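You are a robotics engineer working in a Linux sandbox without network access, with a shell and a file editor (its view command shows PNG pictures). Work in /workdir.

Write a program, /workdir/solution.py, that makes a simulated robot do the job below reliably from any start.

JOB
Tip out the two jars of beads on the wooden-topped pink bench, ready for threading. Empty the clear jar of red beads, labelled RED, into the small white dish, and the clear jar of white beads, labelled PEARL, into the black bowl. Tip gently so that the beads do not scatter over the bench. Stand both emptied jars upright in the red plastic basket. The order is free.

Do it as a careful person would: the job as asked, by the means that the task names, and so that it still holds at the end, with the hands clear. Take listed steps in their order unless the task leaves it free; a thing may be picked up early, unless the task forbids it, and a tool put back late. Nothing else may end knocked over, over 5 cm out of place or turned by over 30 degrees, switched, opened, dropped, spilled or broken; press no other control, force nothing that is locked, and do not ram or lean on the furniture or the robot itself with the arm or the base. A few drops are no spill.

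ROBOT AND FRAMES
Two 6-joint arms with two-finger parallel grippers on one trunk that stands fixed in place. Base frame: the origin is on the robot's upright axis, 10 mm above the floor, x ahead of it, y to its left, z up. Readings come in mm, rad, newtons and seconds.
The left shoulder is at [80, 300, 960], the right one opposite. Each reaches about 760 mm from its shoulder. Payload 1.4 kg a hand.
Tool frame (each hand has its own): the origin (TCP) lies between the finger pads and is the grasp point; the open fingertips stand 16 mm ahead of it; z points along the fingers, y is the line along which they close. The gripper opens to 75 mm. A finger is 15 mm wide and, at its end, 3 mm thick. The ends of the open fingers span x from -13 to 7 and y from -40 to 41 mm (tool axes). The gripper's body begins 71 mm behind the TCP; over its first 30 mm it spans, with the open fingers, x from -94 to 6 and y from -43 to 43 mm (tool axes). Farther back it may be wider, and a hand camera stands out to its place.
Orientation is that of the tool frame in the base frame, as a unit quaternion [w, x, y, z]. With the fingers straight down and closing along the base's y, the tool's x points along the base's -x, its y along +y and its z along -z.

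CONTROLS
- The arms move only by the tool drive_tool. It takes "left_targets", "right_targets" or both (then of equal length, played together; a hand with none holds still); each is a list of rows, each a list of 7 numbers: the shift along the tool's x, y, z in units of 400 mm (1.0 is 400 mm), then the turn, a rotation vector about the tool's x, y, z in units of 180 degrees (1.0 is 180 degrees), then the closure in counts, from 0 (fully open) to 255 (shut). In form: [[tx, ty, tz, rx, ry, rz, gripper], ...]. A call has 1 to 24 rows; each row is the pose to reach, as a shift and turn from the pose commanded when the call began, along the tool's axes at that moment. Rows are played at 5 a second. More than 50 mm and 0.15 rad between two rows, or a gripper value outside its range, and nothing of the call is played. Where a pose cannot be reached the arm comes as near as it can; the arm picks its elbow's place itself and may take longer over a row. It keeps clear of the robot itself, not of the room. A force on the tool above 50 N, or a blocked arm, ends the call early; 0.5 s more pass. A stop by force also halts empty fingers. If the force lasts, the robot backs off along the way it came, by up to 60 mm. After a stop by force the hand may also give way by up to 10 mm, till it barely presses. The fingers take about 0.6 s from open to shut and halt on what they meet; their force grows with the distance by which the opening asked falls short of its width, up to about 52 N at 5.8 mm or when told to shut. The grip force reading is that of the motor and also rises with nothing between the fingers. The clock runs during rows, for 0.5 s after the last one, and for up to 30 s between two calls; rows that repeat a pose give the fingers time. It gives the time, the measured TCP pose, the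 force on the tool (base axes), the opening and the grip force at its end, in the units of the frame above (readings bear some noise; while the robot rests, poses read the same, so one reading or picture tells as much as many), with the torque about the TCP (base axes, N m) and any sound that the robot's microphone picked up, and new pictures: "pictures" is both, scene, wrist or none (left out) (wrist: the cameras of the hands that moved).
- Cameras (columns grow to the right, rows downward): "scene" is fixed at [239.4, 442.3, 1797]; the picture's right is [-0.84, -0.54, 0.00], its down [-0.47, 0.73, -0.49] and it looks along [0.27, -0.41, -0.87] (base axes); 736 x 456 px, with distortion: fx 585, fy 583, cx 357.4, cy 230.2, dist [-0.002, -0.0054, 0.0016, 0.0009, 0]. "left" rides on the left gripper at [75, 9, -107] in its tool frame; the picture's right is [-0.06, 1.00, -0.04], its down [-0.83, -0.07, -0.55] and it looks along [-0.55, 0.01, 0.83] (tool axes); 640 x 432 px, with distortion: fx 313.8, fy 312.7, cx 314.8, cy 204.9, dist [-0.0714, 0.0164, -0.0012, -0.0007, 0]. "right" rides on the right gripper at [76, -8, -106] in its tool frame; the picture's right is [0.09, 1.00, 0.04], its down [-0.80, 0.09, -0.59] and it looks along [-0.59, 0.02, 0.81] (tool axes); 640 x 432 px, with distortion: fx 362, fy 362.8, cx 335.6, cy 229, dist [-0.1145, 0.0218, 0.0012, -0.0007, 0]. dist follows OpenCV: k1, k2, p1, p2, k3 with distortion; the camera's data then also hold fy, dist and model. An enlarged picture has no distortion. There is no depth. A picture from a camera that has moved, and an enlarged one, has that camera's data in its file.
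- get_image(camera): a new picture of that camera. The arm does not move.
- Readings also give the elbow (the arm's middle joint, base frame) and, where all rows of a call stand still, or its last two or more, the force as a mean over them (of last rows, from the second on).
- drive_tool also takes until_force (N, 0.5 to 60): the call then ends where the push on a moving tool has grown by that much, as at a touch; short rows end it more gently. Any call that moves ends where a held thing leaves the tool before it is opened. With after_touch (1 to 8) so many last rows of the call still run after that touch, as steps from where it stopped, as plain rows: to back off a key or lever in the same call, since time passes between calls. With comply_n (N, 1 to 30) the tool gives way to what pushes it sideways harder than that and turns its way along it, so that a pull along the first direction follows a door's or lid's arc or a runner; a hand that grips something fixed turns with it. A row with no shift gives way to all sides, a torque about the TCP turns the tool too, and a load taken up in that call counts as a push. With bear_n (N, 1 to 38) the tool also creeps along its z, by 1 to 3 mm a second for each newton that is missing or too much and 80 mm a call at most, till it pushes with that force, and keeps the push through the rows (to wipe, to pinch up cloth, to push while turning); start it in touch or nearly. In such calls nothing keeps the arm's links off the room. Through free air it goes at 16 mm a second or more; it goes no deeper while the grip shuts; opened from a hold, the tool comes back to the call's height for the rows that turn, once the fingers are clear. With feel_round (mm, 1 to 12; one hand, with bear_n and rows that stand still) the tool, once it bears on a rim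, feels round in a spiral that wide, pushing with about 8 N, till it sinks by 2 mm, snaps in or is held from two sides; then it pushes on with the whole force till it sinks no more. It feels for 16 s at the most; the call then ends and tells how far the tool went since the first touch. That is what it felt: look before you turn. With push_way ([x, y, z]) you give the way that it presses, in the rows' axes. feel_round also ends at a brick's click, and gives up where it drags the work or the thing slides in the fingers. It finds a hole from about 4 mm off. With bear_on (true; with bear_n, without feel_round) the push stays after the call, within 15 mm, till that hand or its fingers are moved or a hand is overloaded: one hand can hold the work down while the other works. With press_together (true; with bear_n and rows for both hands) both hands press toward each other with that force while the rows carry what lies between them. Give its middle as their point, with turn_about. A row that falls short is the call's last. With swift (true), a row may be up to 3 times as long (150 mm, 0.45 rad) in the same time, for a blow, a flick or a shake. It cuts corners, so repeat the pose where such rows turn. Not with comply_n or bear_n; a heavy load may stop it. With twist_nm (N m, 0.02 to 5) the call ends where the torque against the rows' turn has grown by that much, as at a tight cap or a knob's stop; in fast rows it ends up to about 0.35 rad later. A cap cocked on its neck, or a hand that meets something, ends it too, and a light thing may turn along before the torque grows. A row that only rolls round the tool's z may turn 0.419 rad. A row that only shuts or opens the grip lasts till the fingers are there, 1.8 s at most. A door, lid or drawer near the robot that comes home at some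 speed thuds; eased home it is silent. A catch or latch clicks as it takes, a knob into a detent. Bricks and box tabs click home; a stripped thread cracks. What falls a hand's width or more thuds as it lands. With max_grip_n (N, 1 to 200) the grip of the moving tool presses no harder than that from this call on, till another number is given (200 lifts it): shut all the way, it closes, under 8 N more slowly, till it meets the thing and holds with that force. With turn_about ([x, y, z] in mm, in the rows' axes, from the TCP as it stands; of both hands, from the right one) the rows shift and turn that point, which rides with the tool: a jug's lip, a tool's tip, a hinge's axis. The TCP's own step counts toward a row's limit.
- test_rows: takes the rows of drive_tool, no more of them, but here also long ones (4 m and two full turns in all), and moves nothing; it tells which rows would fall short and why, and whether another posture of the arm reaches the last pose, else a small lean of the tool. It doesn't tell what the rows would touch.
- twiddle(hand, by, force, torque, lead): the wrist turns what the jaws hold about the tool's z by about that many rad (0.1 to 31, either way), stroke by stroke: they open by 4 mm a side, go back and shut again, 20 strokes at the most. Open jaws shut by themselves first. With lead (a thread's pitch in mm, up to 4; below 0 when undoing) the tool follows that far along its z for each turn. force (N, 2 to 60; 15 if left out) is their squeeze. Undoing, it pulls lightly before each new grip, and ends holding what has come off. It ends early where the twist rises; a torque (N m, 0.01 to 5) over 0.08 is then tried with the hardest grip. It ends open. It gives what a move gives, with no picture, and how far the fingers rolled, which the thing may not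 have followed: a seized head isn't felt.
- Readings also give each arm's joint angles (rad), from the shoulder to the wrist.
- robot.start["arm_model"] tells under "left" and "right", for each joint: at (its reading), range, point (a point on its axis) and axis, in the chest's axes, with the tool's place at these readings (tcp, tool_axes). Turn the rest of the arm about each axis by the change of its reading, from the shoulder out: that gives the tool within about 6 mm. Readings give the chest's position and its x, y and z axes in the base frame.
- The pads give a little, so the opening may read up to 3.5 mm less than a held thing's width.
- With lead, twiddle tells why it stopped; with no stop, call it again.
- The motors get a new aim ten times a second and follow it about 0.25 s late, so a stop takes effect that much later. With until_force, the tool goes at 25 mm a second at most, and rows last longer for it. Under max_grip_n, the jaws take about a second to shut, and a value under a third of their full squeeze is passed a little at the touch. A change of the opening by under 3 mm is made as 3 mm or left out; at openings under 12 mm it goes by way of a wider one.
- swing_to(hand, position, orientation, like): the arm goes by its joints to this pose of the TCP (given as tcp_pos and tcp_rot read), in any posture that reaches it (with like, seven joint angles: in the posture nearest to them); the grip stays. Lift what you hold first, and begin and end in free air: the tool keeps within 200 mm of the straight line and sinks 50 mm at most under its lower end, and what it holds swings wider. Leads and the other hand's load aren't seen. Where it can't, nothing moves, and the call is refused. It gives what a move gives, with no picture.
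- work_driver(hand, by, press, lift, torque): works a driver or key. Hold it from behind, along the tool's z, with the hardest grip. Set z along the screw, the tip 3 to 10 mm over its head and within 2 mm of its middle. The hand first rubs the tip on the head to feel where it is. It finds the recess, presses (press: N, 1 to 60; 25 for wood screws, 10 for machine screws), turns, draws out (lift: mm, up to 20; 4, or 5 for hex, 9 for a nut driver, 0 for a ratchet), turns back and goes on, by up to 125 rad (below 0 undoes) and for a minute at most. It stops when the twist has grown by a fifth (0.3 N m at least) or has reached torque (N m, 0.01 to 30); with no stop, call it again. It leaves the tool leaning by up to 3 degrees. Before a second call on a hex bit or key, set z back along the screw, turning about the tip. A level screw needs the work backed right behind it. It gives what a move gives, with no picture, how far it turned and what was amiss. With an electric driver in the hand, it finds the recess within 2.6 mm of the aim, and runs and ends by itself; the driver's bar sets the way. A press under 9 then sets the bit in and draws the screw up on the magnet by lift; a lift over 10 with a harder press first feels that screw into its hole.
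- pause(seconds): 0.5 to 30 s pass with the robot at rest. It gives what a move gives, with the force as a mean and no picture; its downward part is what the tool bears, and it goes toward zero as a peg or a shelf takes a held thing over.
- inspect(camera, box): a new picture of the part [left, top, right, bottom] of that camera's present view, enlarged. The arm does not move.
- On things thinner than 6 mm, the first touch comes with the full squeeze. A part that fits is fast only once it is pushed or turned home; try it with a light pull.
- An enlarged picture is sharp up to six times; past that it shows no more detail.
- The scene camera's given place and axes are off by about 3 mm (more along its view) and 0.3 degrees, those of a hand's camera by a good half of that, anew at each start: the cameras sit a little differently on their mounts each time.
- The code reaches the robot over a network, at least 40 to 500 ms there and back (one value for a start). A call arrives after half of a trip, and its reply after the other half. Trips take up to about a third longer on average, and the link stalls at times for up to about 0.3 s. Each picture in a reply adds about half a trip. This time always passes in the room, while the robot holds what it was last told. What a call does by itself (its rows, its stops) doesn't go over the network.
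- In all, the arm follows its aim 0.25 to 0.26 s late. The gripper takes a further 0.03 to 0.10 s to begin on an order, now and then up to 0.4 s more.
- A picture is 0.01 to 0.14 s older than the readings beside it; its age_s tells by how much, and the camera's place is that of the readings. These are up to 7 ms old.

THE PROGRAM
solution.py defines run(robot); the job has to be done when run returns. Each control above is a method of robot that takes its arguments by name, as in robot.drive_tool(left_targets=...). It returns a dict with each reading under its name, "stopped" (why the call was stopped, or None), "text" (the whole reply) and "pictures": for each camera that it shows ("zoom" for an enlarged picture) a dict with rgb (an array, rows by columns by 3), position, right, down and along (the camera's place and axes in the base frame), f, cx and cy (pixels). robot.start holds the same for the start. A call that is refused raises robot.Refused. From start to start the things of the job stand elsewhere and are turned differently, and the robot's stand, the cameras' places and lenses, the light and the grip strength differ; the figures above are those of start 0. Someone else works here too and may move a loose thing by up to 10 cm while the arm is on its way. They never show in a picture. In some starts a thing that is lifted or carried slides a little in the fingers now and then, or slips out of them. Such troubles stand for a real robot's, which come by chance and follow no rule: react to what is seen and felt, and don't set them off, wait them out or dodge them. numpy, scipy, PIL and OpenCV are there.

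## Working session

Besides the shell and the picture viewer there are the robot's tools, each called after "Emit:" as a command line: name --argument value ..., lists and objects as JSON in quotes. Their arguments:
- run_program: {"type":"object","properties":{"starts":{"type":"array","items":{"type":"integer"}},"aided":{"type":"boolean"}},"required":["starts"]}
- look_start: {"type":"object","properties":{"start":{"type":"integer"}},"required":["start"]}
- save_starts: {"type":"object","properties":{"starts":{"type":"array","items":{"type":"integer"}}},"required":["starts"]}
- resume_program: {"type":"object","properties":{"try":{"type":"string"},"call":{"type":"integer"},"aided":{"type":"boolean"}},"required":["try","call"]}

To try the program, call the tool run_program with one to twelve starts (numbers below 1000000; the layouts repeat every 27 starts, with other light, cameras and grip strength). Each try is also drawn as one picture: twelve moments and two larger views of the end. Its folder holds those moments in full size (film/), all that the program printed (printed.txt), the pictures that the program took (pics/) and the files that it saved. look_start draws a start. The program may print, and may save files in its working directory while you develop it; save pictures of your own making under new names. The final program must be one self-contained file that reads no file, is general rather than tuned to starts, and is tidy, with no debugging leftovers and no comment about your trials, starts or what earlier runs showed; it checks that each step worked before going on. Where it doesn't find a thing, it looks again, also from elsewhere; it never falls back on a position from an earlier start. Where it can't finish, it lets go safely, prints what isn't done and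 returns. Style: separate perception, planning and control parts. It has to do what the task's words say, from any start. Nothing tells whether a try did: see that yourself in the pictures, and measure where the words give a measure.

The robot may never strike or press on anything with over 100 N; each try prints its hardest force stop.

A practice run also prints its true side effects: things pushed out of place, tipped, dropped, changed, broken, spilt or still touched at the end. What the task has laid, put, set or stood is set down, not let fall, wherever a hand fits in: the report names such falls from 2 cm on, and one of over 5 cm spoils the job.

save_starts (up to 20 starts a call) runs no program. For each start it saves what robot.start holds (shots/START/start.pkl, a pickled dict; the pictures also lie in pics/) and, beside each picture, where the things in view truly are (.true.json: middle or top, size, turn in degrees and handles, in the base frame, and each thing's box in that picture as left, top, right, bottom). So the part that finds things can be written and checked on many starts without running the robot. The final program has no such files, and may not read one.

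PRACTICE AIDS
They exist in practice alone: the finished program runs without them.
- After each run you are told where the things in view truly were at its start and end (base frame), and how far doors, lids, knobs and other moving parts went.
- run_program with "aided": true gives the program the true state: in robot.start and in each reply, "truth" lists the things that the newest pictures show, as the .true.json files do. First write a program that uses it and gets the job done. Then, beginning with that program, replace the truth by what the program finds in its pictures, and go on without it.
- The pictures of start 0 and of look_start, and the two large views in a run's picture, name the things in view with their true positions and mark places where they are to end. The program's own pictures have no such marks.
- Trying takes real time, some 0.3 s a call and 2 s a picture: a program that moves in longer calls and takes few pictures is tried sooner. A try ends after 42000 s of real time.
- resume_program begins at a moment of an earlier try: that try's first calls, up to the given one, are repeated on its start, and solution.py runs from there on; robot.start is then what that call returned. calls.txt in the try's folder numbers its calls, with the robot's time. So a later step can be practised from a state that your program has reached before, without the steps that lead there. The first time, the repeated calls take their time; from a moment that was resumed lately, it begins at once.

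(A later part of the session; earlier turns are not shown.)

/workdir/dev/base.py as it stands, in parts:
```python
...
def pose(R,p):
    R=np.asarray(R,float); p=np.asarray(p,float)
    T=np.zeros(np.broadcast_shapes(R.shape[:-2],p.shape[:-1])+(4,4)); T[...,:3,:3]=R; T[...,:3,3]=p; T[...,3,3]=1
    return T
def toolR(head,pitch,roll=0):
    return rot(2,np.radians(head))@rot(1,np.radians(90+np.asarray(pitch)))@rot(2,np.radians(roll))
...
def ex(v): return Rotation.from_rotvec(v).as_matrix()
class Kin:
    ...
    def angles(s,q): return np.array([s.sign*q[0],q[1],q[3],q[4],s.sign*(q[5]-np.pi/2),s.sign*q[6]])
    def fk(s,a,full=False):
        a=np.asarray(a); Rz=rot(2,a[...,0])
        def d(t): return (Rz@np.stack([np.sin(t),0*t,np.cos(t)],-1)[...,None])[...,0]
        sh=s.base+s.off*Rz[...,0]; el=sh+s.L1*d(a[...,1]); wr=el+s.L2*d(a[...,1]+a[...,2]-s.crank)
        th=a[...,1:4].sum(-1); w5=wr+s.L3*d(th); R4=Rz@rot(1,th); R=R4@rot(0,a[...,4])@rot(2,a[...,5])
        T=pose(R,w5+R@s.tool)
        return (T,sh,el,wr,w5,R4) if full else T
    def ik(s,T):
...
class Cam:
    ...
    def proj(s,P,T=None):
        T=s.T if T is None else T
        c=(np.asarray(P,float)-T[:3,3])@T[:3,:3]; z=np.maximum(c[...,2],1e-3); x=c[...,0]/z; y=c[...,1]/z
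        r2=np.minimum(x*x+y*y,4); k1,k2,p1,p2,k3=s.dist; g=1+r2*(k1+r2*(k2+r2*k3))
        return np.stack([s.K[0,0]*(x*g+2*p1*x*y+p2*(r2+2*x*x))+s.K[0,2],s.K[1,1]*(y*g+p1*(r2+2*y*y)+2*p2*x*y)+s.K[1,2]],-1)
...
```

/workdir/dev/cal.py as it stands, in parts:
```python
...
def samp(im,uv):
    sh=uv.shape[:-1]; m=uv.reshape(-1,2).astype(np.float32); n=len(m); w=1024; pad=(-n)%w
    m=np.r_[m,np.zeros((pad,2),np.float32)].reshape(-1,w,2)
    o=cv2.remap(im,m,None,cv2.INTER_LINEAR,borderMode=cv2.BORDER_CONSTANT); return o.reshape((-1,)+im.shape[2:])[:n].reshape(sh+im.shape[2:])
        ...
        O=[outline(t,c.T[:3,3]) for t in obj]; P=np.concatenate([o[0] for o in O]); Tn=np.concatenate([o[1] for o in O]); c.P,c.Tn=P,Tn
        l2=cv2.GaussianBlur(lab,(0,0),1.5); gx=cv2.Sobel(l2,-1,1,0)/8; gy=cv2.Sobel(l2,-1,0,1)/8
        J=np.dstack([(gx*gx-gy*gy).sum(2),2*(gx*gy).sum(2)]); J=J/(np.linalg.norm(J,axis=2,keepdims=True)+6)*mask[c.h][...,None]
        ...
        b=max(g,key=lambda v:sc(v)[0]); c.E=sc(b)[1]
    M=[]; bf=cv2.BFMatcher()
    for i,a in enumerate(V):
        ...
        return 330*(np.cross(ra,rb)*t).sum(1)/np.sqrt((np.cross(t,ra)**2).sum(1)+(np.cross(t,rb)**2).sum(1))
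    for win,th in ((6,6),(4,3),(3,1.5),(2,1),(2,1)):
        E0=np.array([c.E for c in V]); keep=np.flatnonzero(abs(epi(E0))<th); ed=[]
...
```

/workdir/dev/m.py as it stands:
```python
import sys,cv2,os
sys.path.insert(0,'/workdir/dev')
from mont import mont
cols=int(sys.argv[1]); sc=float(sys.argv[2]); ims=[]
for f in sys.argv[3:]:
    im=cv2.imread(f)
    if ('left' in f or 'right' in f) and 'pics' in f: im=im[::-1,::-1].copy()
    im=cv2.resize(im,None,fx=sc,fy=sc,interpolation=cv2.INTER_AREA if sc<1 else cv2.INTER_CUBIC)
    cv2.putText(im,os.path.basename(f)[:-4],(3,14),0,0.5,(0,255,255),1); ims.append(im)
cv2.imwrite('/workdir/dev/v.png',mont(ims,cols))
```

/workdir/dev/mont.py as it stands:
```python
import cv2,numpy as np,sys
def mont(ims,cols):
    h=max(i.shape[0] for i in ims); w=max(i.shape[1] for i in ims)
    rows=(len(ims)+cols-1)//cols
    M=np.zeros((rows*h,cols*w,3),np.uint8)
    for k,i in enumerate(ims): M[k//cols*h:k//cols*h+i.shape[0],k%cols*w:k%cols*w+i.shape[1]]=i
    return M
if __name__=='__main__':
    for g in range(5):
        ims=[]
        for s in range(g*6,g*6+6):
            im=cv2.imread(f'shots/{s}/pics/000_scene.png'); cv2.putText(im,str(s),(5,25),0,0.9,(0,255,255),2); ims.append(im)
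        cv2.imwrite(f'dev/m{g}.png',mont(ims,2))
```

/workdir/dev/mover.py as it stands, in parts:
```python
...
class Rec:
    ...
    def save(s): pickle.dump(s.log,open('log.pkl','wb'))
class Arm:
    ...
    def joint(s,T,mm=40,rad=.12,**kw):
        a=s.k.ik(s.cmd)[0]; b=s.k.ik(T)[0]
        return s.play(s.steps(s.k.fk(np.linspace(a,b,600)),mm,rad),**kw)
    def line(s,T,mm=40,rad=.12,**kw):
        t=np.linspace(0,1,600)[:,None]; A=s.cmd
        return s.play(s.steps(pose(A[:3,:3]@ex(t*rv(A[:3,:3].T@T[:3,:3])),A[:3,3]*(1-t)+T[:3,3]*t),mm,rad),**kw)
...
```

```bash
cd /workdir; python3 - <<'E'
src=open('dev/cal.py').read()
head=src[:src.index("        l2=cv2.Gauss")]
mid=src[src.index("    M=[]; bf="):src.index("    for win,th in")]
tail='''
    old,_=pickle.load(open(f'dev/cal{s}.pkl','rb'))
    for c,o in zip(V,old): c.E=o['true']@o['cam']; c.mount=o['cam']; del c.des
    pickle.dump((V,M,K,mask),open(f'dev/calv{s}.pkl','wb'))
'''
open('dev/cal2.py','w').write(head+mid+tail)
E
python3 dev/cal2.py 0 9 17
cat > dev/cal3.py <<'E'
import sys,pickle; sys.path.insert(0,'dev')
args=sys.argv[1:]; sys.argv=sys.argv[:1]
from cal import *
def grav(k,a):
    def U(a):
        T,sh,el,wr,w5,R4=k.fk(a,True); return (1.5*(sh+el)/2+1.0*(el+wr)/2+.45*(wr+w5)/2+.4*w5+.6*(T@[-44,0,-100,1])[...,:3])[...,2]*9.81e-3
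    return np.stack([-(U(a+1e-4*np.eye(6)[i])-U(a))/1e-4 for i in range(6)],-1)
for s in map(int,args):
    V,M,K,mask=pickle.load(open(f'dev/calv{s}.pkl','rb')); I=M[:,0].astype(int); Jx=M[:,1].astype(int)
    M[:,2:5]/=np.linalg.norm(M[:,2:5],axis=1)[:,None]; M[:,5:8]/=np.linalg.norm(M[:,5:8],axis=1)[:,None]
    def epi(E,k=slice(None)):
        ra=np.einsum('nij,nj->ni',E[I[k],:3,:3],M[k,2:5]); rb=np.einsum('nij,nj->ni',E[Jx[k],:3,:3],M[k,5:8]); t=E[I[k],:3,3]-E[Jx[k],:3,3]
        return 330*(np.cross(ra,rb)*t).sum(1)/np.sqrt((np.cross(t,ra)**2).sum(1)+(np.cross(t,rb)**2).sum(1))
    H=['left','right']; A={h:np.array([c.a for c in V if c.h==h]) for h in H}; G={h:grav(K[h],A[h]) for h in H}
    Mt={h:np.linalg.inv(K[h].fk(A[h]))@np.array([c.T for c in V if c.h==h]) for h in H}
    def mk(x):
        o=[]
        for h,p in zip(H,x.reshape(2,-1)):
            T=K[h].fk(A[h]+np.radians(p[:6]+p[6:12]*G[h]+p[21:27]*(A[h]-[0,0,1.5,1,0,0])+p[27:33]*np.tanh(G[h]/.05)))@Mt[h]@pose(ex(np.radians(p[12:15])),p[15:18]); T[:,:3,3]+=p[18:21]; o.append(T)
        return np.concatenate(o)
    E0=np.array([c.E for c in V]); x=np.zeros(66)
    for name,sig in (('off',[3]*6+[1e-5]*6+[.2]*3+[2]*3+[1e-5]*15),('sag',[3]*6+[1]*6+[.2]*3+[2]*3+[1e-5]*15),('base',[3]*6+[1]*6+[.2]*3+[2]*3+[10]*3+[1e-5]*12),('lash',[3]*6+[1]*6+[.2]*3+[2]*3+[10]*3+[1e-5]*6+[1]*6),('gain',[3]*6+[1]*6+[.2]*3+[2]*3+[10]*3+[1]*12)):
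        sig=np.tile(sig,2); x[sig<1e-3]=0
        for win,th in (((3,1.5),(6,4),(4,3),(3,1.5),(2,1)) if name=='off' else ((3,2),(2,1),(2,1))):
            keep=np.flatnonzero(abs(epi(E0))<th); ed=[]
            for c,E in zip(V,E0):
                uv=c.proj(c.P,E); t=c.proj(c.P+c.Tn,E)-uv; n=t[:,::-1]*[1,-1]/np.linalg.norm(t,axis=1)[:,None]; o=np.arange(-win,win+.01,.25)
                q=uv[:,None]+n[:,None]*o[:,None]; g=np.linalg.norm(samp(c.lab,q+.7*n[:,None])-samp(c.lab,q-.7*n[:,None]),axis=2); b=g.argmax(1)
                ok=(g.max(1)>4)&(b>0)&(b<len(o)-1)&(samp(mask[c.h].astype(np.float32),q).min(1)>.99)&(((c.P-E[:3,3])@E[:3,2])>30)
                ed.append((c.P[ok],q[np.arange(len(b)),b][ok],n[ok]))
            def res(x):
                E=mk(x); return np.concatenate([epi(E,keep)]+[((c.proj(p,e)-q)*n).sum(1) for c,e,(p,q,n) in zip(V,E,ed)])
            r=res(x); J=np.array([(res(x+1e-3*e)-r)/1e-3 if sg>1e-3 else 0*r for e,sg in zip(np.eye(len(x)),sig)]).T; d=0*x
            for it in range(10):
                w=4/(1+((r+J@d)/(th/3))**2); Hs=(J.T*w)@J+np.diag(sig**-2.); d=-np.linalg.solve(Hs,(J.T*w)@r+x/sig**2)
            x=x+d; E0=mk(x)
        r=res(x); print(s,name,len(keep),np.median(abs(r[:len(keep)])).round(3),np.median(abs(r[len(keep):])).round(3))
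        if name in('sag','base','gain'):
            for p,sg in zip(x.reshape(2,-1),sig.reshape(2,-1)): print('    ',' | '.join(' '.join('%.1f'%v for v in p[a:b]) for a,b in ((0,6),(7,11),(12,15),(15,18),(18,21),(21,27),(28,33)) if sg[a]>1e-3))
E
time python3 dev/cal3.py 0 9 17
```

```text
0 off 10038 0.421 0.799
0 sag 10911 0.386 0.788
     0.3 1.7 -2.6 3.5 -1.0 -3.6 | -0.1 0.2 0.4 0.3 | 0.0 0.2 0.1 | -1.1 0.2 1.6
     0.5 0.5 -3.2 0.8 1.3 -1.0 | 0.0 0.3 -0.3 1.2 | -0.1 -0.2 -0.2 | 1.2 -2.4 -4.2
0 base 11926 0.373 0.709
     -0.1 0.5 -1.3 3.8 -1.0 -3.6 | 0.0 0.1 0.2 0.9 | -0.1 0.2 0.1 | -0.8 1.5 -1.9 | 13.9 0.6 -0.3
     0.1 -0.1 1.2 -1.9 1.5 -0.8 | 0.1 0.0 0.4 1.3 | 0.2 -0.2 -0.2 | 1.1 -0.7 -1.3 | -4.6 4.5 11.0
0 lash 11976 0.373 0.704
0 gain 12387 0.343 0.706
     -0.2 -0.1 0.8 2.9 -0.9 -3.6 | 0.2 -0.3 0.5 0.1 | -0.0 0.1 0.1 | -0.8 1.0 -0.7 | 11.3 1.6 4.7 | -0.4 -1.6 0.2 -0.2 -0.4 -0.1 | -0.0 0.1 0.3 0.0 1.1
     0.5 0.4 0.7 -2.4 1.5 -0.5 | 0.0 0.1 0.9 -0.7 | 0.1 -0.1 -0.1 | 0.8 -1.4 -0.8 | -5.8 0.6 14.6 | -0.3 -0.0 0.1 0.3 -0.7 -0.0 | 0.0 0.1 -0.3 0.0 0.2
9 off 9175 0.445 0.847
9 sag 9665 0.418 0.783
     0.4 2.8 -4.9 4.8 0.3 0.9 | -0.1 0.3 -0.1 0.0 | -0.2 -0.1 -0.1 | -0.3 -4.7 0.1
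     -0.9 1.8 -3.8 3.9 -1.3 1.3 | -0.0 0.3 -0.2 0.7 | -0.0 -0.0 -0.0 | 0.9 -1.3 -0.4
9 base 10652 0.39 0.701
     0.3 0.5 -0.3 3.2 0.4 0.8 | 0.0 0.1 0.1 0.6 | -0.2 -0.1 -0.1 | -0.7 -1.9 -2.0 | 12.4 -2.1 4.5
     -0.0 0.9 -1.0 2.7 -1.3 1.6 | 0.0 0.1 0.2 0.9 | -0.1 0.0 0.1 | 0.5 -1.0 0.4 | 11.2 -5.9 3.7
9 lash 10822 0.371 0.673
9 gain 11203 0.351 0.593
     0.3 -0.8 1.3 2.6 0.4 0.7 | 0.4 -0.3 0.5 -1.8 | -0.2 -0.0 -0.1 | -0.9 -2.3 -1.3 | 10.5 -1.2 7.4 | -0.2 -2.4 0.5 0.3 -0.6 -0.0 | -0.1 0.1 0.1 0.2 -1.6
     -0.1 0.2 0.2 1.8 -1.3 1.3 | 0.1 0.1 0.3 2.3 | -0.1 0.0 0.1 | -0.0 0.5 -1.5 | 13.8 -2.8 4.3 | -0.2 -0.1 0.2 0.2 0.8 -0.1 | 0.0 0.0 0.3 0.5 -1.4
17 off 11986 0.38 0.787
17 sag 12209 0.38 0.728
     -0.2 0.9 -2.4 2.0 -0.8 3.9 | -0.0 0.2 -0.0 0.6 | -0.2 -0.0 0.0 | 0.4 0.9 2.7
     0.1 0.2 -1.7 1.1 0.9 -0.5 | 0.0 0.2 0.2 0.7 | 0.1 0.0 -0.0 | 0.9 1.4 2.1
17 base 12568 0.344 0.71
     0.1 -0.5 0.1 1.5 -0.7 3.8 | 0.1 0.1 -0.0 1.0 | -0.1 -0.1 0.1 | 0.2 3.6 0.9 | 6.7 -6.0 0.4
     0.5 -0.4 1.0 -0.2 0.9 -0.4 | 0.1 -0.0 0.6 1.5 | 0.1 0.0 0.0 | 0.8 0.7 3.4 | 4.3 -2.0 8.4
17 lash 12599 0.336 0.713
17 gain 12941 0.324 0.615
     -0.1 -0.1 -0.0 0.6 -0.7 3.7 | 0.1 0.0 1.0 -0.9 | -0.0 -0.1 0.2 | 0.3 2.1 4.0 | 3.3 -3.4 5.2 | -0.4 -0.1 0.5 0.6 -0.7 -0.0 | -0.0 -0.0 0.1 0.1 0.3
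     0.4 0.5 -0.6 0.2 1.0 -0.4 | -0.0 0.1 0.6 1.3 | 0.1 0.0 0.0 | 0.6 1.2 2.2 | 3.1 -0.7 5.3 | -0.2 0.4 0.2 0.2 0.2 -0.1 | 0.1 -0.1 0.0 0.1 -0.1
real	0m14.569s
user	0m21.521s
sys	0m0.230s
```

```bash
cd /workdir
python3 - <<'E'
src=open('dev/cal3.py').read()
a=src.index("    def mk(x):"); b=src.index("        for win,th in")
new='''    B=dict(off=[3]*6,sag=[1e-5,.3,.3,1,1,1e-5],camR=[.2]*3,camP=[2]*3,base=[10]*3,offP=[3]*6,sagP=[1e-5,.3,.3,1,1,1e-5],gain=[1]*6,baseR=[1]*3,frac=[1],sin=[1]*12,dirn=[.3]*6,lash=[.5]*6)
    def split(p):
        o={};i=0
        for n,v in B.items(): o[n]=p[i:i+len(v)]; i+=len(v)
        return o
    Dn={h:np.sign(np.diff(np.r_[A[h][:1],A[h]],axis=0)) for h in H}
    def mk(x):
        o=[]
        for h,p in zip(H,x.reshape(2,-1)):
            p=split(p); d=p['off']+p['sag']*G[h]+p['gain']*(A[h]-[0,0,1.5,1,0,0])+p['sin'][:6]*np.sin(A[h])+p['sin'][6:]*np.cos(A[h])+p['dirn']*Dn[h]+p['lash']*np.tanh(G[h]/.05)
            T=K[h].fk(A[h]+np.radians(d)); T[:,:3,3]=K[h].fk(A[h]+np.radians(d*(1-p['frac'])+p['offP']+p['sagP']*G[h]))[:,:3,3]+p['base']
            T[:,:3,:3]=ex(np.radians(p['baseR']))@T[:,:3,:3]
            o.append(T@Mt[h]@pose(ex(np.radians(p['camR'])),p['camP']))
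        return np.concatenate(o)
    E0=np.array([c.E for c in V]); x=np.zeros(2*sum(map(len,B.values())))
    for name in ('off','base','frac','offP','offP sagP','offP base','offP base baseR','offP base gain','offP base sin','offP base dirn','offP base lash'):
        on=['off','sag','camR','camP']+name.split()
        sig=np.tile(np.concatenate([v if n in on else [1e-5]*len(v) for n,v in B.items()]),2); x[sig<1e-3]=0
'''
src=src[:a]+new+src[b:src.index("        if name in(")]+'''        if name in ('frac','offP','offP base dirn'):
            for p in x.reshape(2,-1): print('    ',' | '.join(n+' '+' '.join('%.1f'%v for v in split(p)[n]) for n in on if n!='camR'))
'''
open('dev/cal4.py','w').write(src)
E
time python3 dev/cal4.py 0 9
```

```text
0 off 10949 0.398 0.79
0 base 11914 0.373 0.689
0 frac 10637 0.392 0.8
     off 0.3 1.8 -2.8 3.6 -1.0 -3.6 | sag 0.0 -0.1 0.2 0.3 0.2 0.0 | camP -1.4 0.4 0.8 | frac 0.0
     off 0.5 1.0 -5.0 1.7 1.5 -0.9 | sag 0.0 0.0 0.4 -0.5 1.2 0.0 | camP 0.7 -1.8 -4.3 | frac 0.4
0 offP 11174 0.398 0.756
     off 0.2 1.4 -1.1 2.1 -0.9 -3.6 | sag 0.0 -0.1 0.2 0.4 -0.1 0.0 | camP 1.2 -1.2 0.8 | offP 0.2 0.5 -2.1 1.1 -0.7 -3.2
     off 0.3 -0.1 -2.1 0.3 1.6 -1.0 | sag 0.0 0.0 0.3 -0.6 1.1 0.0 | camP -0.2 -1.4 -4.2 | offP 0.4 0.6 -1.4 1.0 -0.8 1.4
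0 offP sagP 11438 0.382 0.738
0 offP base 11990 0.368 0.67
0 offP base baseR 12176 0.363 0.657
0 offP base gain 12553 0.343 0.715
0 offP base sin 12807 0.315 0.686
0 offP base dirn 13298 0.309 0.69
     off -0.1 1.1 -0.1 2.4 -1.0 -3.7 | sag 0.0 -0.0 0.1 0.3 1.0 0.0 | camP 0.4 1.5 -3.4 | offP -0.2 0.1 -1.1 1.4 -0.2 -0.4 | base 14.2 0.9 3.5 | dirn -0.2 0.1 0.1 0.0 -0.1 0.0
     off 0.5 -0.0 0.8 -0.7 1.7 -0.5 | sag 0.0 0.1 -0.1 0.3 2.1 0.0 | camP 0.8 0.5 -2.2 | offP -0.4 0.0 0.9 -0.7 -0.3 0.0 | base -1.7 4.0 11.4 | dirn -0.1 -0.0 0.0 -0.1 -0.0 -0.2
0 offP base lash 12106 0.366 0.692
9 off 9567 0.421 0.777
9 base 10627 0.39 0.69
9 frac 9842 0.397 0.746
     off 0.4 2.4 -4.2 4.5 0.3 0.9 | sag 0.0 -0.0 0.2 0.1 -0.4 0.0 | camP -0.6 -5.5 0.7 | frac 0.3
     off -0.9 1.8 -3.4 3.5 -1.3 1.3 | sag 0.0 -0.0 0.3 -0.0 0.4 0.0 | camP 1.7 -1.7 -0.1 | frac 0.2
9 offP 9824 0.402 0.736
     off 0.3 1.6 -1.4 2.3 0.5 0.8 | sag 0.0 -0.0 0.3 0.1 -0.1 0.0 | camP -1.8 -5.8 2.0 | offP 0.2 0.3 -2.7 0.9 -0.4 1.9
     off -0.7 1.3 -1.5 1.8 -1.2 1.3 | sag 0.0 -0.0 0.4 0.0 0.8 0.0 | camP 0.0 -2.5 0.8 | offP -0.7 0.3 -2.4 0.8 -0.4 1.1
9 offP sagP 10118 0.393 0.724
9 offP base 10663 0.381 0.671
9 offP base baseR 10725 0.386 0.676
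9 offP base gain 11038 0.352 0.659
9 offP base sin 11298 0.329 0.645
9 offP base dirn 11911 0.279 0.528
     off 0.5 1.1 0.5 2.1 0.5 0.7 | sag 0.0 0.0 0.0 0.3 0.9 0.0 | camP -0.9 -2.3 -0.5 | offP 0.1 -0.1 -0.7 0.9 -0.1 0.3 | base 10.0 -3.3 6.3 | dirn -0.2 -0.0 -0.0 -0.0 -0.1 -0.0
     off 0.0 0.7 0.3 1.5 -1.3 1.6 | sag 0.0 0.0 0.1 0.4 1.5 0.0 | camP 0.5 0.0 -0.3 | offP -0.5 -0.3 -0.6 0.6 -0.4 -0.6 | base 13.3 -1.9 2.9 | dirn -0.1 -0.0 -0.1 -0.0 -0.0 -0.0
9 offP base lash 10862 0.361 0.648
real	0m32.625s
user	0m46.925s
sys	0m0.823s
```

```bash
cd /workdir
python3 - <<'E'
src=open('dev/cal4.py').read()
src=src.replace("('off','base','frac','offP','offP sagP','offP base','offP base baseR','offP base gain','offP base sin','offP base dirn','offP base lash')","('off','base','base dirn','base dirn baseR','base dirn gain','base dirn sin','base dirn lash','base  dirn')")
src=src.replace("if name in ('frac','offP','offP base dirn'):","if name in ('base  dirn',):\n            pickle.dump({h:split(p) for h,p in zip(H,x.reshape(2,-1))},open(f'dev/par{s}.pkl','wb'))").replace('%.1f','%.2f')
open('dev/cal5.py','w').write(src)
E
python3 dev/cal5.py 0 9 17
cat > dev/truep.py <<'E'
def grav(k,a):
    def U(a):
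        T,sh,el,wr,w5,R4=k.fk(a,True); return (1.5*(sh+el)/2+1.0*(el+wr)/2+.45*(wr+w5)/2+.4*w5+.6*(T@[-44,0,-100,1])[...,:3])[...,2]*9.81e-3
    return np.stack([-(U(a+1e-4*np.eye(6)[i])-U(a))/1e-4 for i in range(6)],-1)
def truefk(k,p,a):
    T=k.fk(a+np.radians(p['off']+p['sag']*grav(k,a))); T[...,:3,3]+=p['base']; return T
def tocmd(k,p,T):
    T=T.copy(); T[...,:3,3]-=p['base']; a=k.ik(T)[0]; return k.fk(a-np.radians(p['off']+p['sag']*grav(k,a)))
def zoom(robot,P,half):
    c=Cam(robot.start['pictures']['scene']); u,v=c.proj(P); w=half*c.K[0,0]/((P-c.T[:3,3])@c.T[:3,2])
    return robot.inspect(camera='scene',box=[int(max(0,u-w)),int(max(0,v-w)),int(min(736,u+w)),int(min(456,v+w))])
def thing(r,n): return next((t for t in r.get('truth',[]) if t['name']==n),None)
E
cat > dev/e3.py <<'E'
np.set_printoptions(suppress=True)
def run(robot):
    robot=Rec(robot)
    try: main(robot)
    finally: robot.save()
def main(robot):
    p=pickle.load(open('/workdir/dev/par0.pkl','rb'))['left']
    A=Arm(robot,'left'); k=A.k
    up=A.cmd.copy(); up[2,3]+=90; A.line(up)
    A.joint(pose(toolR(0,50),[400,300,1130]))
    for h,pi,ro in [(-25,-5,r) for r in (-115,-90,-60,-30,0,30,60,90,115)]+[(-40,45,0),(-40,45,90),(-10,-30,0),(-10,-30,-80),(30,-10,60)]:
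        T=pose(toolR(h,pi,ro),[0,0,0]); T[:3,3]=np.array([430,230,1230])-T[:3,:3]@[-44,0,-166]
        A.joint(T); zoom(robot,(T@[-30,0,-130,1])[:3],170)
    J=thing(robot.start,'red bead jar'); c=np.array(J['centre']); h=np.degrees(np.arctan2(c[1]-300,c[0]-74))
    G=pose(toolR(h,35),c+[0,0,22])
    def go(back,up=0,**kw):
        T=G@pose(np.eye(3),[0,0,-back]); T[2,3]+=up
        r=A.line(tocmd(k,p,T),**kw); print(back,(np.linalg.inv(G)@truefk(k,p,k.angles(r['left_joint angles'])))[:3,3].round(1),r['left_opening'],r['left_grasp_force'],r['left_wrist_force'],[(t['centre'],t['tilt']) for t in [thing(r,'red bead jar')] if t])
    A.joint(tocmd(k,p,G@pose(np.eye(3),[-60,0,-160])))
    for b in (120,80,55,35,20,0): go(b,mm=10,pictures='wrist')
    zoom(robot,c,130)
    A.grip=255; go(0,pictures='wrist'); go(0,20,mm=10,pictures='wrist'); go(30,80,mm=10,pictures='wrist'); zoom(robot,c+[0,0,100],130)
E
cat dev/base.py dev/mover.py dev/truep.py dev/e3.py > solution.py
```

```text
0 off 10949 0.398 0.79
0 base 11914 0.373 0.689
0 base dirn 13271 0.316 0.716
0 base dirn baseR 13317 0.305 0.673
0 base dirn gain 13532 0.29 0.696
0 base dirn sin 13741 0.262 0.681
0 base dirn lash 13297 0.309 0.703
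0 base  dirn 13261 0.315 0.729
     off -0.14 1.01 -1.16 3.47 -0.95 -3.68 | sag 0.00 0.00 0.13 0.33 1.12 0.00 | camP 0.33 1.02 -2.54 | base 13.54 1.13 3.14 | dirn -0.18 0.05 0.06 0.00 -0.09 0.05
     off 0.37 -0.34 2.19 -1.97 1.56 -0.54 | sag 0.00 0.08 -0.13 0.43 2.00 0.00 | camP 1.22 0.29 -2.58 | base -1.26 3.10 11.47 | dirn -0.13 -0.03 0.01 -0.09 -0.00 -0.14
9 off 9567 0.421 0.777
9 base 10627 0.39 0.69
9 base dirn 11897 0.281 0.537
9 base dirn baseR 11892 0.28 0.519
9 base dirn gain 11934 0.27 0.524
9 base dirn sin 11979 0.259 0.517
9 base dirn lash 11967 0.272 0.525
9 base  dirn 11909 0.281 0.518
     off 0.55 0.74 -0.03 2.88 0.48 0.72 | sag 0.00 0.04 0.00 0.33 0.86 0.00 | camP -0.73 -2.34 -0.29 | base 10.65 -3.41 6.10 | dirn -0.17 -0.02 -0.00 -0.02 -0.06 -0.03
     off 0.08 0.42 0.21 2.12 -1.33 1.60 | sag 0.00 0.03 0.05 0.40 1.27 0.00 | camP 0.08 0.56 0.26 | base 14.49 -4.35 3.60 | dirn -0.14 -0.06 -0.04 -0.02 -0.05 -0.06
17 off 12258 0.383 0.732
17 base 12563 0.345 0.709
17 base dirn 13295 0.286 0.541
17 base dirn baseR 13296 0.282 0.586
17 base dirn gain 13375 0.271 0.529
17 base dirn sin 13437 0.258 0.527
17 base dirn lash 13358 0.275 0.523
17 base  dirn 13301 0.286 0.539
     off 0.02 0.07 0.45 0.71 -0.68 3.72 | sag 0.00 0.05 0.03 0.34 1.53 0.00 | camP 0.13 2.42 3.45 | base 3.59 -4.10 5.09 | dirn -0.17 -0.01 -0.01 -0.00 -0.04 -0.06
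     off 0.23 0.53 -0.42 0.35 0.93 -0.49 | sag 0.00 0.02 0.05 0.41 0.95 0.00 | camP 0.97 0.97 3.95 | base 1.11 0.26 5.22 | dirn -0.12 -0.01 -0.00 -0.04 -0.06 -0.10
```

Emit:
run_program --starts '[0]' --aided true

```text
start 0: the program ran to its end; ended at 62 s after 42 calls; force stops 0; side effects: loose beads is still touched; picture: runs/005_start0/film.png
truly, at the start (base frame, mm): red bead jar middle [653.0, 28.0, 890.0], turned 134.0 degrees; bead dish middle [394.0, 139.0, 860.0], turned 30.0 degrees; narrow red basket top [458.0, -219.0, 844.0], turned 171.0 degrees; pearl bead jar middle [814.0, 195.0, 890.0], turned 171.0 degrees; tint bowl middle [504.0, 25.0, 868.0], turned 13.0 degrees; plastic basket middle [458.0, -219.0, 870.0], turned 171.0 degrees; lace roll middle [427.0, -470.0, 855.0], turned 131.0 degrees; bead spoon middle [618.0, 209.0, 847.0], turned -176.0 degrees; empty spool middle [375.0, -547.0, 870.0], turned 161.0 degrees; spool winder switch middle [615.0, -250.0, 892.0], slid to -0.0 (shut 0.0, open 2.0); empty spool middle [403.0, -618.0, 870.0], turned 178.0 degrees; lace bench second upper drawer middle [481.0, -398.0, 574.0], slid to 0.0 (shut 0.0, open 340.0); lace meter zero key middle [544.0, -585.0, 902.0], slid to -0.0 (shut 0.0, open 2.0); thread spool winder middle [662.0, -196.0, 942.0], turned -92.0 degrees; spool winder spindle middle [690.0, -247.0, 901.0], turned to -0.0 degrees (shut 0.0, open 360.0); card core middle [391.0, -688.0, 868.0], turned 178.0 degrees
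truly, at the end (base frame, mm): red bead jar middle [625.0, 42.0, 956.0], turned 134.0 degrees; bead dish middle [394.0, 139.0, 860.0], turned 30.0 degrees; narrow red basket top [458.0, -219.0, 844.0], turned 171.0 degrees; pearl bead jar middle [814.0, 195.0, 890.0], turned 171.0 degrees; tint bowl middle [504.0, 25.0, 868.0], turned 13.0 degrees; plastic basket middle [458.0, -219.0, 870.0], turned 171.0 degrees; lace roll middle [427.0, -470.0, 855.0], turned 131.0 degrees; bead spoon middle [618.0, 209.0, 847.0], turned -176.0 degrees; shampoo bottle middle [842.0, 14.0, 939.0], turned 24.0 degrees; empty spool middle [375.0, -547.0, 870.0], turned 161.0 degrees; sun cream bottle middle [805.0, -127.0, 912.0], turned 163.0 degrees; thread spool winder middle [662.0, -196.0, 942.0], turned -92.0 degrees; spool winder switch middle [615.0, -250.0, 892.0], slid to -0.0 (shut 0.0, open 2.0); spool winder spindle middle [690.0, -247.0, 901.0], turned to -0.0 degrees (shut 0.0, open 360.0); sequin packet middle [860.0, 101.0, 1178.0], turned -115.0 degrees; white sequins drawer middle [857.0, -15.0, 1187.0], slid to 0.0 (shut 0.0, open 115.0)
truly, parts that move: spool winder switch slides from 0 (shut) to 2 (open) mm: -0 at the start, -0 to -0 on the way, -0 at the end; lace bench second upper drawer slides from 0 (shut) to 340 (open) mm: 0 at the start, 0 to 0 on the way, 0 at the end; lace meter zero key slides from 0 (shut) to 2 (open) mm: -0 at the start, -0 to -0 on the way, -0 at the end; spool winder spindle turns from 0 (shut) to 360 (open) degrees: -0 at the start, -0 to -0 on the way, -0 at the end; rose sequins drawer slides from 0 (shut) to 115 (open) mm: 0 at the start, 0 to 0 on the way, 0 at the end; orange sequins drawer slides from 0 (shut) to 115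 (open) mm: 0 at the start, 0 to 0 on the way, 0 at the end; gold beads drawer slides from 0 (shut) to 115 (open) mm: -0 at the start, -0 to -0 on the way, -0 at the end; purple sequins drawer slides from 0 (shut) to 115 (open) mm: 0 at the start, 0 to 0 on the way, 0 at the end
120 [  -5.3    1.6 -124.4] 75.0 0.0 [-1.6, 0.6, 1.7] [([653.0, 28.0, 890.0], 0)]
80 [  1.8   1.2 -83.5] 75.0 0.0 [-6.3, 3.2, -1.2] [([653.0, 28.0, 890.0], 0)]
55 [  1.3   1.2 -57.9] 75.0 0.1 [-6.3, 3.5, -1.4] [([653.0, 28.0, 890.0], 0)]
35 [ -2.5   1.1 -38.5] 75.0 0.1 [-7.2, 2.7, -0.8] [([653.0, 28.0, 890.0], 0)]
20 [ -2.6   0.8 -23.4] 75.0 0.1 [-9.5, 4.6, -2.1] [([653.0, 28.0, 890.0], 0)]
0 [-4.2  2.1 -3.6] 75.0 0.2 [-10.2, 5.0, -1.0] [([653.0, 28.0, 890.0], 0)]
0 [-4.1  0.3 -3.1] 69.3 52.4 [-6.4, 2.7, 0.3] [([654.0, 29.0, 890.0], 0)]
0 [ -2.9   0.3 -10.3] 69.3 52.2 [-7.3, 4.4, -2.3] [([646.0, 32.0, 893.0], 3)]
30 [-43.4   0.4 -65.6] 69.3 52.0 [-5.6, 3.1, -5.0] [([625.0, 42.0, 956.0], 4)]
```

```bash
cd /workdir
cat > dev/t5.py <<'E'
import sys,pickle; sys.path.insert(0,'dev')
from base import *
np.set_printoptions(suppress=True,linewidth=200)
log=pickle.load(open(f'runs/005_start0/log.pkl','rb')); st=log[0][2]; k=Kin(st,'left')
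for n,kw,r in log[-12:]:
    if n=='drive_tool': print(r['t'],(1000*(k.angles(r['left_joint angles'])-k.ik(r['cmd'])[0])).round(0),r['left_wrist_force'],r['left_wrist_torque'])
print(log[-2][2]['text'])
E
python3 dev/t5.py; cd runs/005_start0/pics; python3 /workdir/dev/m.py 3 0.75 $(ls *_left.png | tail -9)
```

```text
47.1 [  2. -12.  12.  -9.  -9.   2.] [-9.2, 3.7, -4.4] [0.03, -0.15, 0.06]
49.4 [  0. -12.  -4.   6.  -9.   2.] [-1.6, 0.6, 1.7] [0.05, 0.08, 0.06]
51.0 [  0. -13.  15.   2.  -7.   2.] [-6.3, 3.2, -1.2] [0.04, 0.01, 0.04]
52.3 [ -0. -13.  17.  -3.  -7.   1.] [-6.3, 3.5, -1.4] [0.03, 0.0, 0.06]
53.6 [ -0. -16.  17. -13.  -7.   1.] [-7.2, 2.7, -0.8] [-0.06, -0.06, 0.04]
54.7 [ -0. -16.  18. -14.  -5.   1.] [-9.5, 4.6, -2.1] [-0.04, -0.09, 0.01]
56.0 [  2. -16.  17. -14.  -5.   2.] [-10.2, 5.0, -1.0] [-0.01, -0.09, 0.03]
57.9 [ -0. -14.  15. -14.  -2.   2.] [-6.4, 2.7, 0.3] [-0.03, -0.14, -0.01]
59.2 [-0. -2. 29.  4. -2.  2.] [-7.3, 4.4, -2.3] [-0.03, -0.06, -0.03]
61.7 [-0. 21. 25.  5. -2.  2.] [-5.6, 3.1, -5.0] [0.02, -0.1, -0.01]
t: 61.7
left_tcp_pos: [623.8, 37.5, 1000.9]
left_tcp_rot: [0.464, 0.223, 0.853, -0.093]
left_wrist_force: [-5.6, 3.1, -5.0]
left_wrist_torque: [0.02, -0.1, -0.01]
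left_opening: 69.3
left_grasp_force: 52.0
left_joint angles: [0.438, 0.719, 0.0, 1.045, 0.391, 1.557, -0.066]
left_elbow: [236.0, 218.0, 1158.9]
right_tcp_pos: [305.6, -301.8, 884.1]
right_tcp_rot: [0.0, 0.0, 1.0, -0.003]
right_wrist_force: [0.2, 0.1, 0.5]
right_wrist_torque: [0.03, -0.02, 0.02]
right_opening: 75.0
right_grasp_force: 0.0
right_joint angles: [-0.003, 0.14, 0.0, 2.066, 0.935, 1.576, -0.002]
right_elbow: [117.0, -300.0, 1221.1]
left joints allow a turn about the tool's z of: [1.92, -2.094]
chest position: [-0.1, -0.1, 960.0]
chest axes: [[1.0, 0.0, 0.0], [0.0, 1.0, 0.0], [0.0, 0.0, 1.0]]
```

View /workdir/dev/v.png

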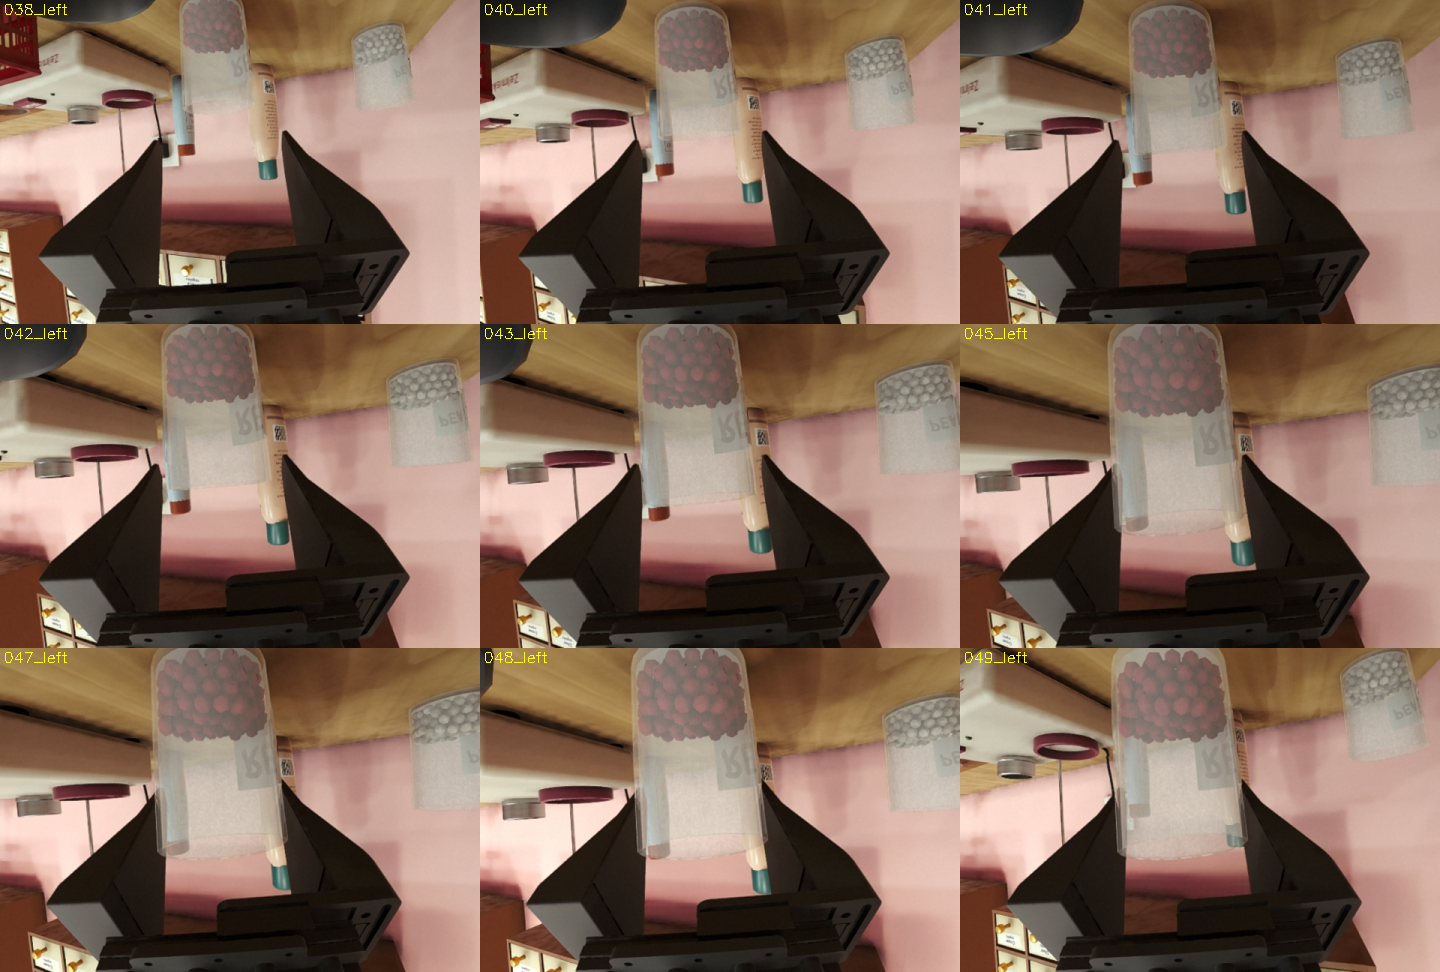

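```bash
cd /workdir
cat > dev/t6.py <<'E'
import sys,pickle; sys.path.insert(0,'dev')
from base import *; from mont import mont
exec(open('dev/truep.py').read())
log=pickle.load(open(f'runs/005_start0/log.pkl','rb')); st=log[0][2]; k=Kin(st,'left'); p=pickle.load(open('dev/par0.pkl','rb'))['left']
V=[]
for n,kw,r in log:
    if n=='drive_tool': a=k.angles(r['left_joint angles'])
    if n=='inspect': V.append((Cam(r['pictures']['zoom']),truefk(k,p,a)))
V=V[:14]
X,Y,Z=np.meshgrid(np.arange(-150,130,2.),np.arange(-110,110,2.),np.arange(-220,30,2.),indexing='ij'); P=np.c_[X.ravel(),Y.ravel(),Z.ravel()]
cnt=np.zeros(len(P)); ms=[]
for c,T in V:
    im=cv2.GaussianBlur(c.rgb,(0,0),1).astype(float); m=(im.max(2)<125)&(im[...,0]-im[...,2]<14)&(im[...,0]-im[...,1]<8)
    m=cv2.dilate(m.astype(np.uint8),np.ones((7,7))); ms.append(m)
    uv=np.round(c.proj(P@T[:3,:3].T+T[:3,3])).astype(int); ok=(uv[:,0]>=0)&(uv[:,0]<m.shape[1])&(uv[:,1]>=0)&(uv[:,1]<m.shape[0])
    cnt[ok]+=m[uv[ok,1],uv[ok,0]]==0
occ=(cnt<=1).reshape(X.shape); np.save('dev/hull.npy',P[cnt<=1])
ims=[]
for ax,(a,b) in ((1,(X,Z)),(0,(Y,Z)),(2,(X,Y))):
    o=occ if ax<2 else occ&(Z>-100)
    im=cv2.cvtColor(cv2.resize((255-np.minimum(o.sum(ax)*5+60*o.any(ax),255)).astype(np.uint8).T,None,fx=4,fy=4,interpolation=0),cv2.COLOR_GRAY2BGR)
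    for v in range(-220,140,20):
        u=int((v-a.min())*2+2); cv2.line(im,(u,0),(u,999),(255,180,180) if v else (0,0,255)); cv2.putText(im,str(v),(u-10,10),0,.35,(0,0,255))
        u=int((v-b.min())*2+2); cv2.line(im,(0,u),(999,u),(255,180,180) if v else (0,0,255)); cv2.putText(im,str(v),(0,u),0,.35,(0,0,255))
    ims.append(im)
ims+=[cv2.resize(V[i][0].rgb[...,::-1],None,fx=.76,fy=.76) for i in (1,4,7)]
cv2.imwrite('dev/v.png',mont(ims,3)[:860])
E
python3 dev/t6.py
```

```text
(no output)
```

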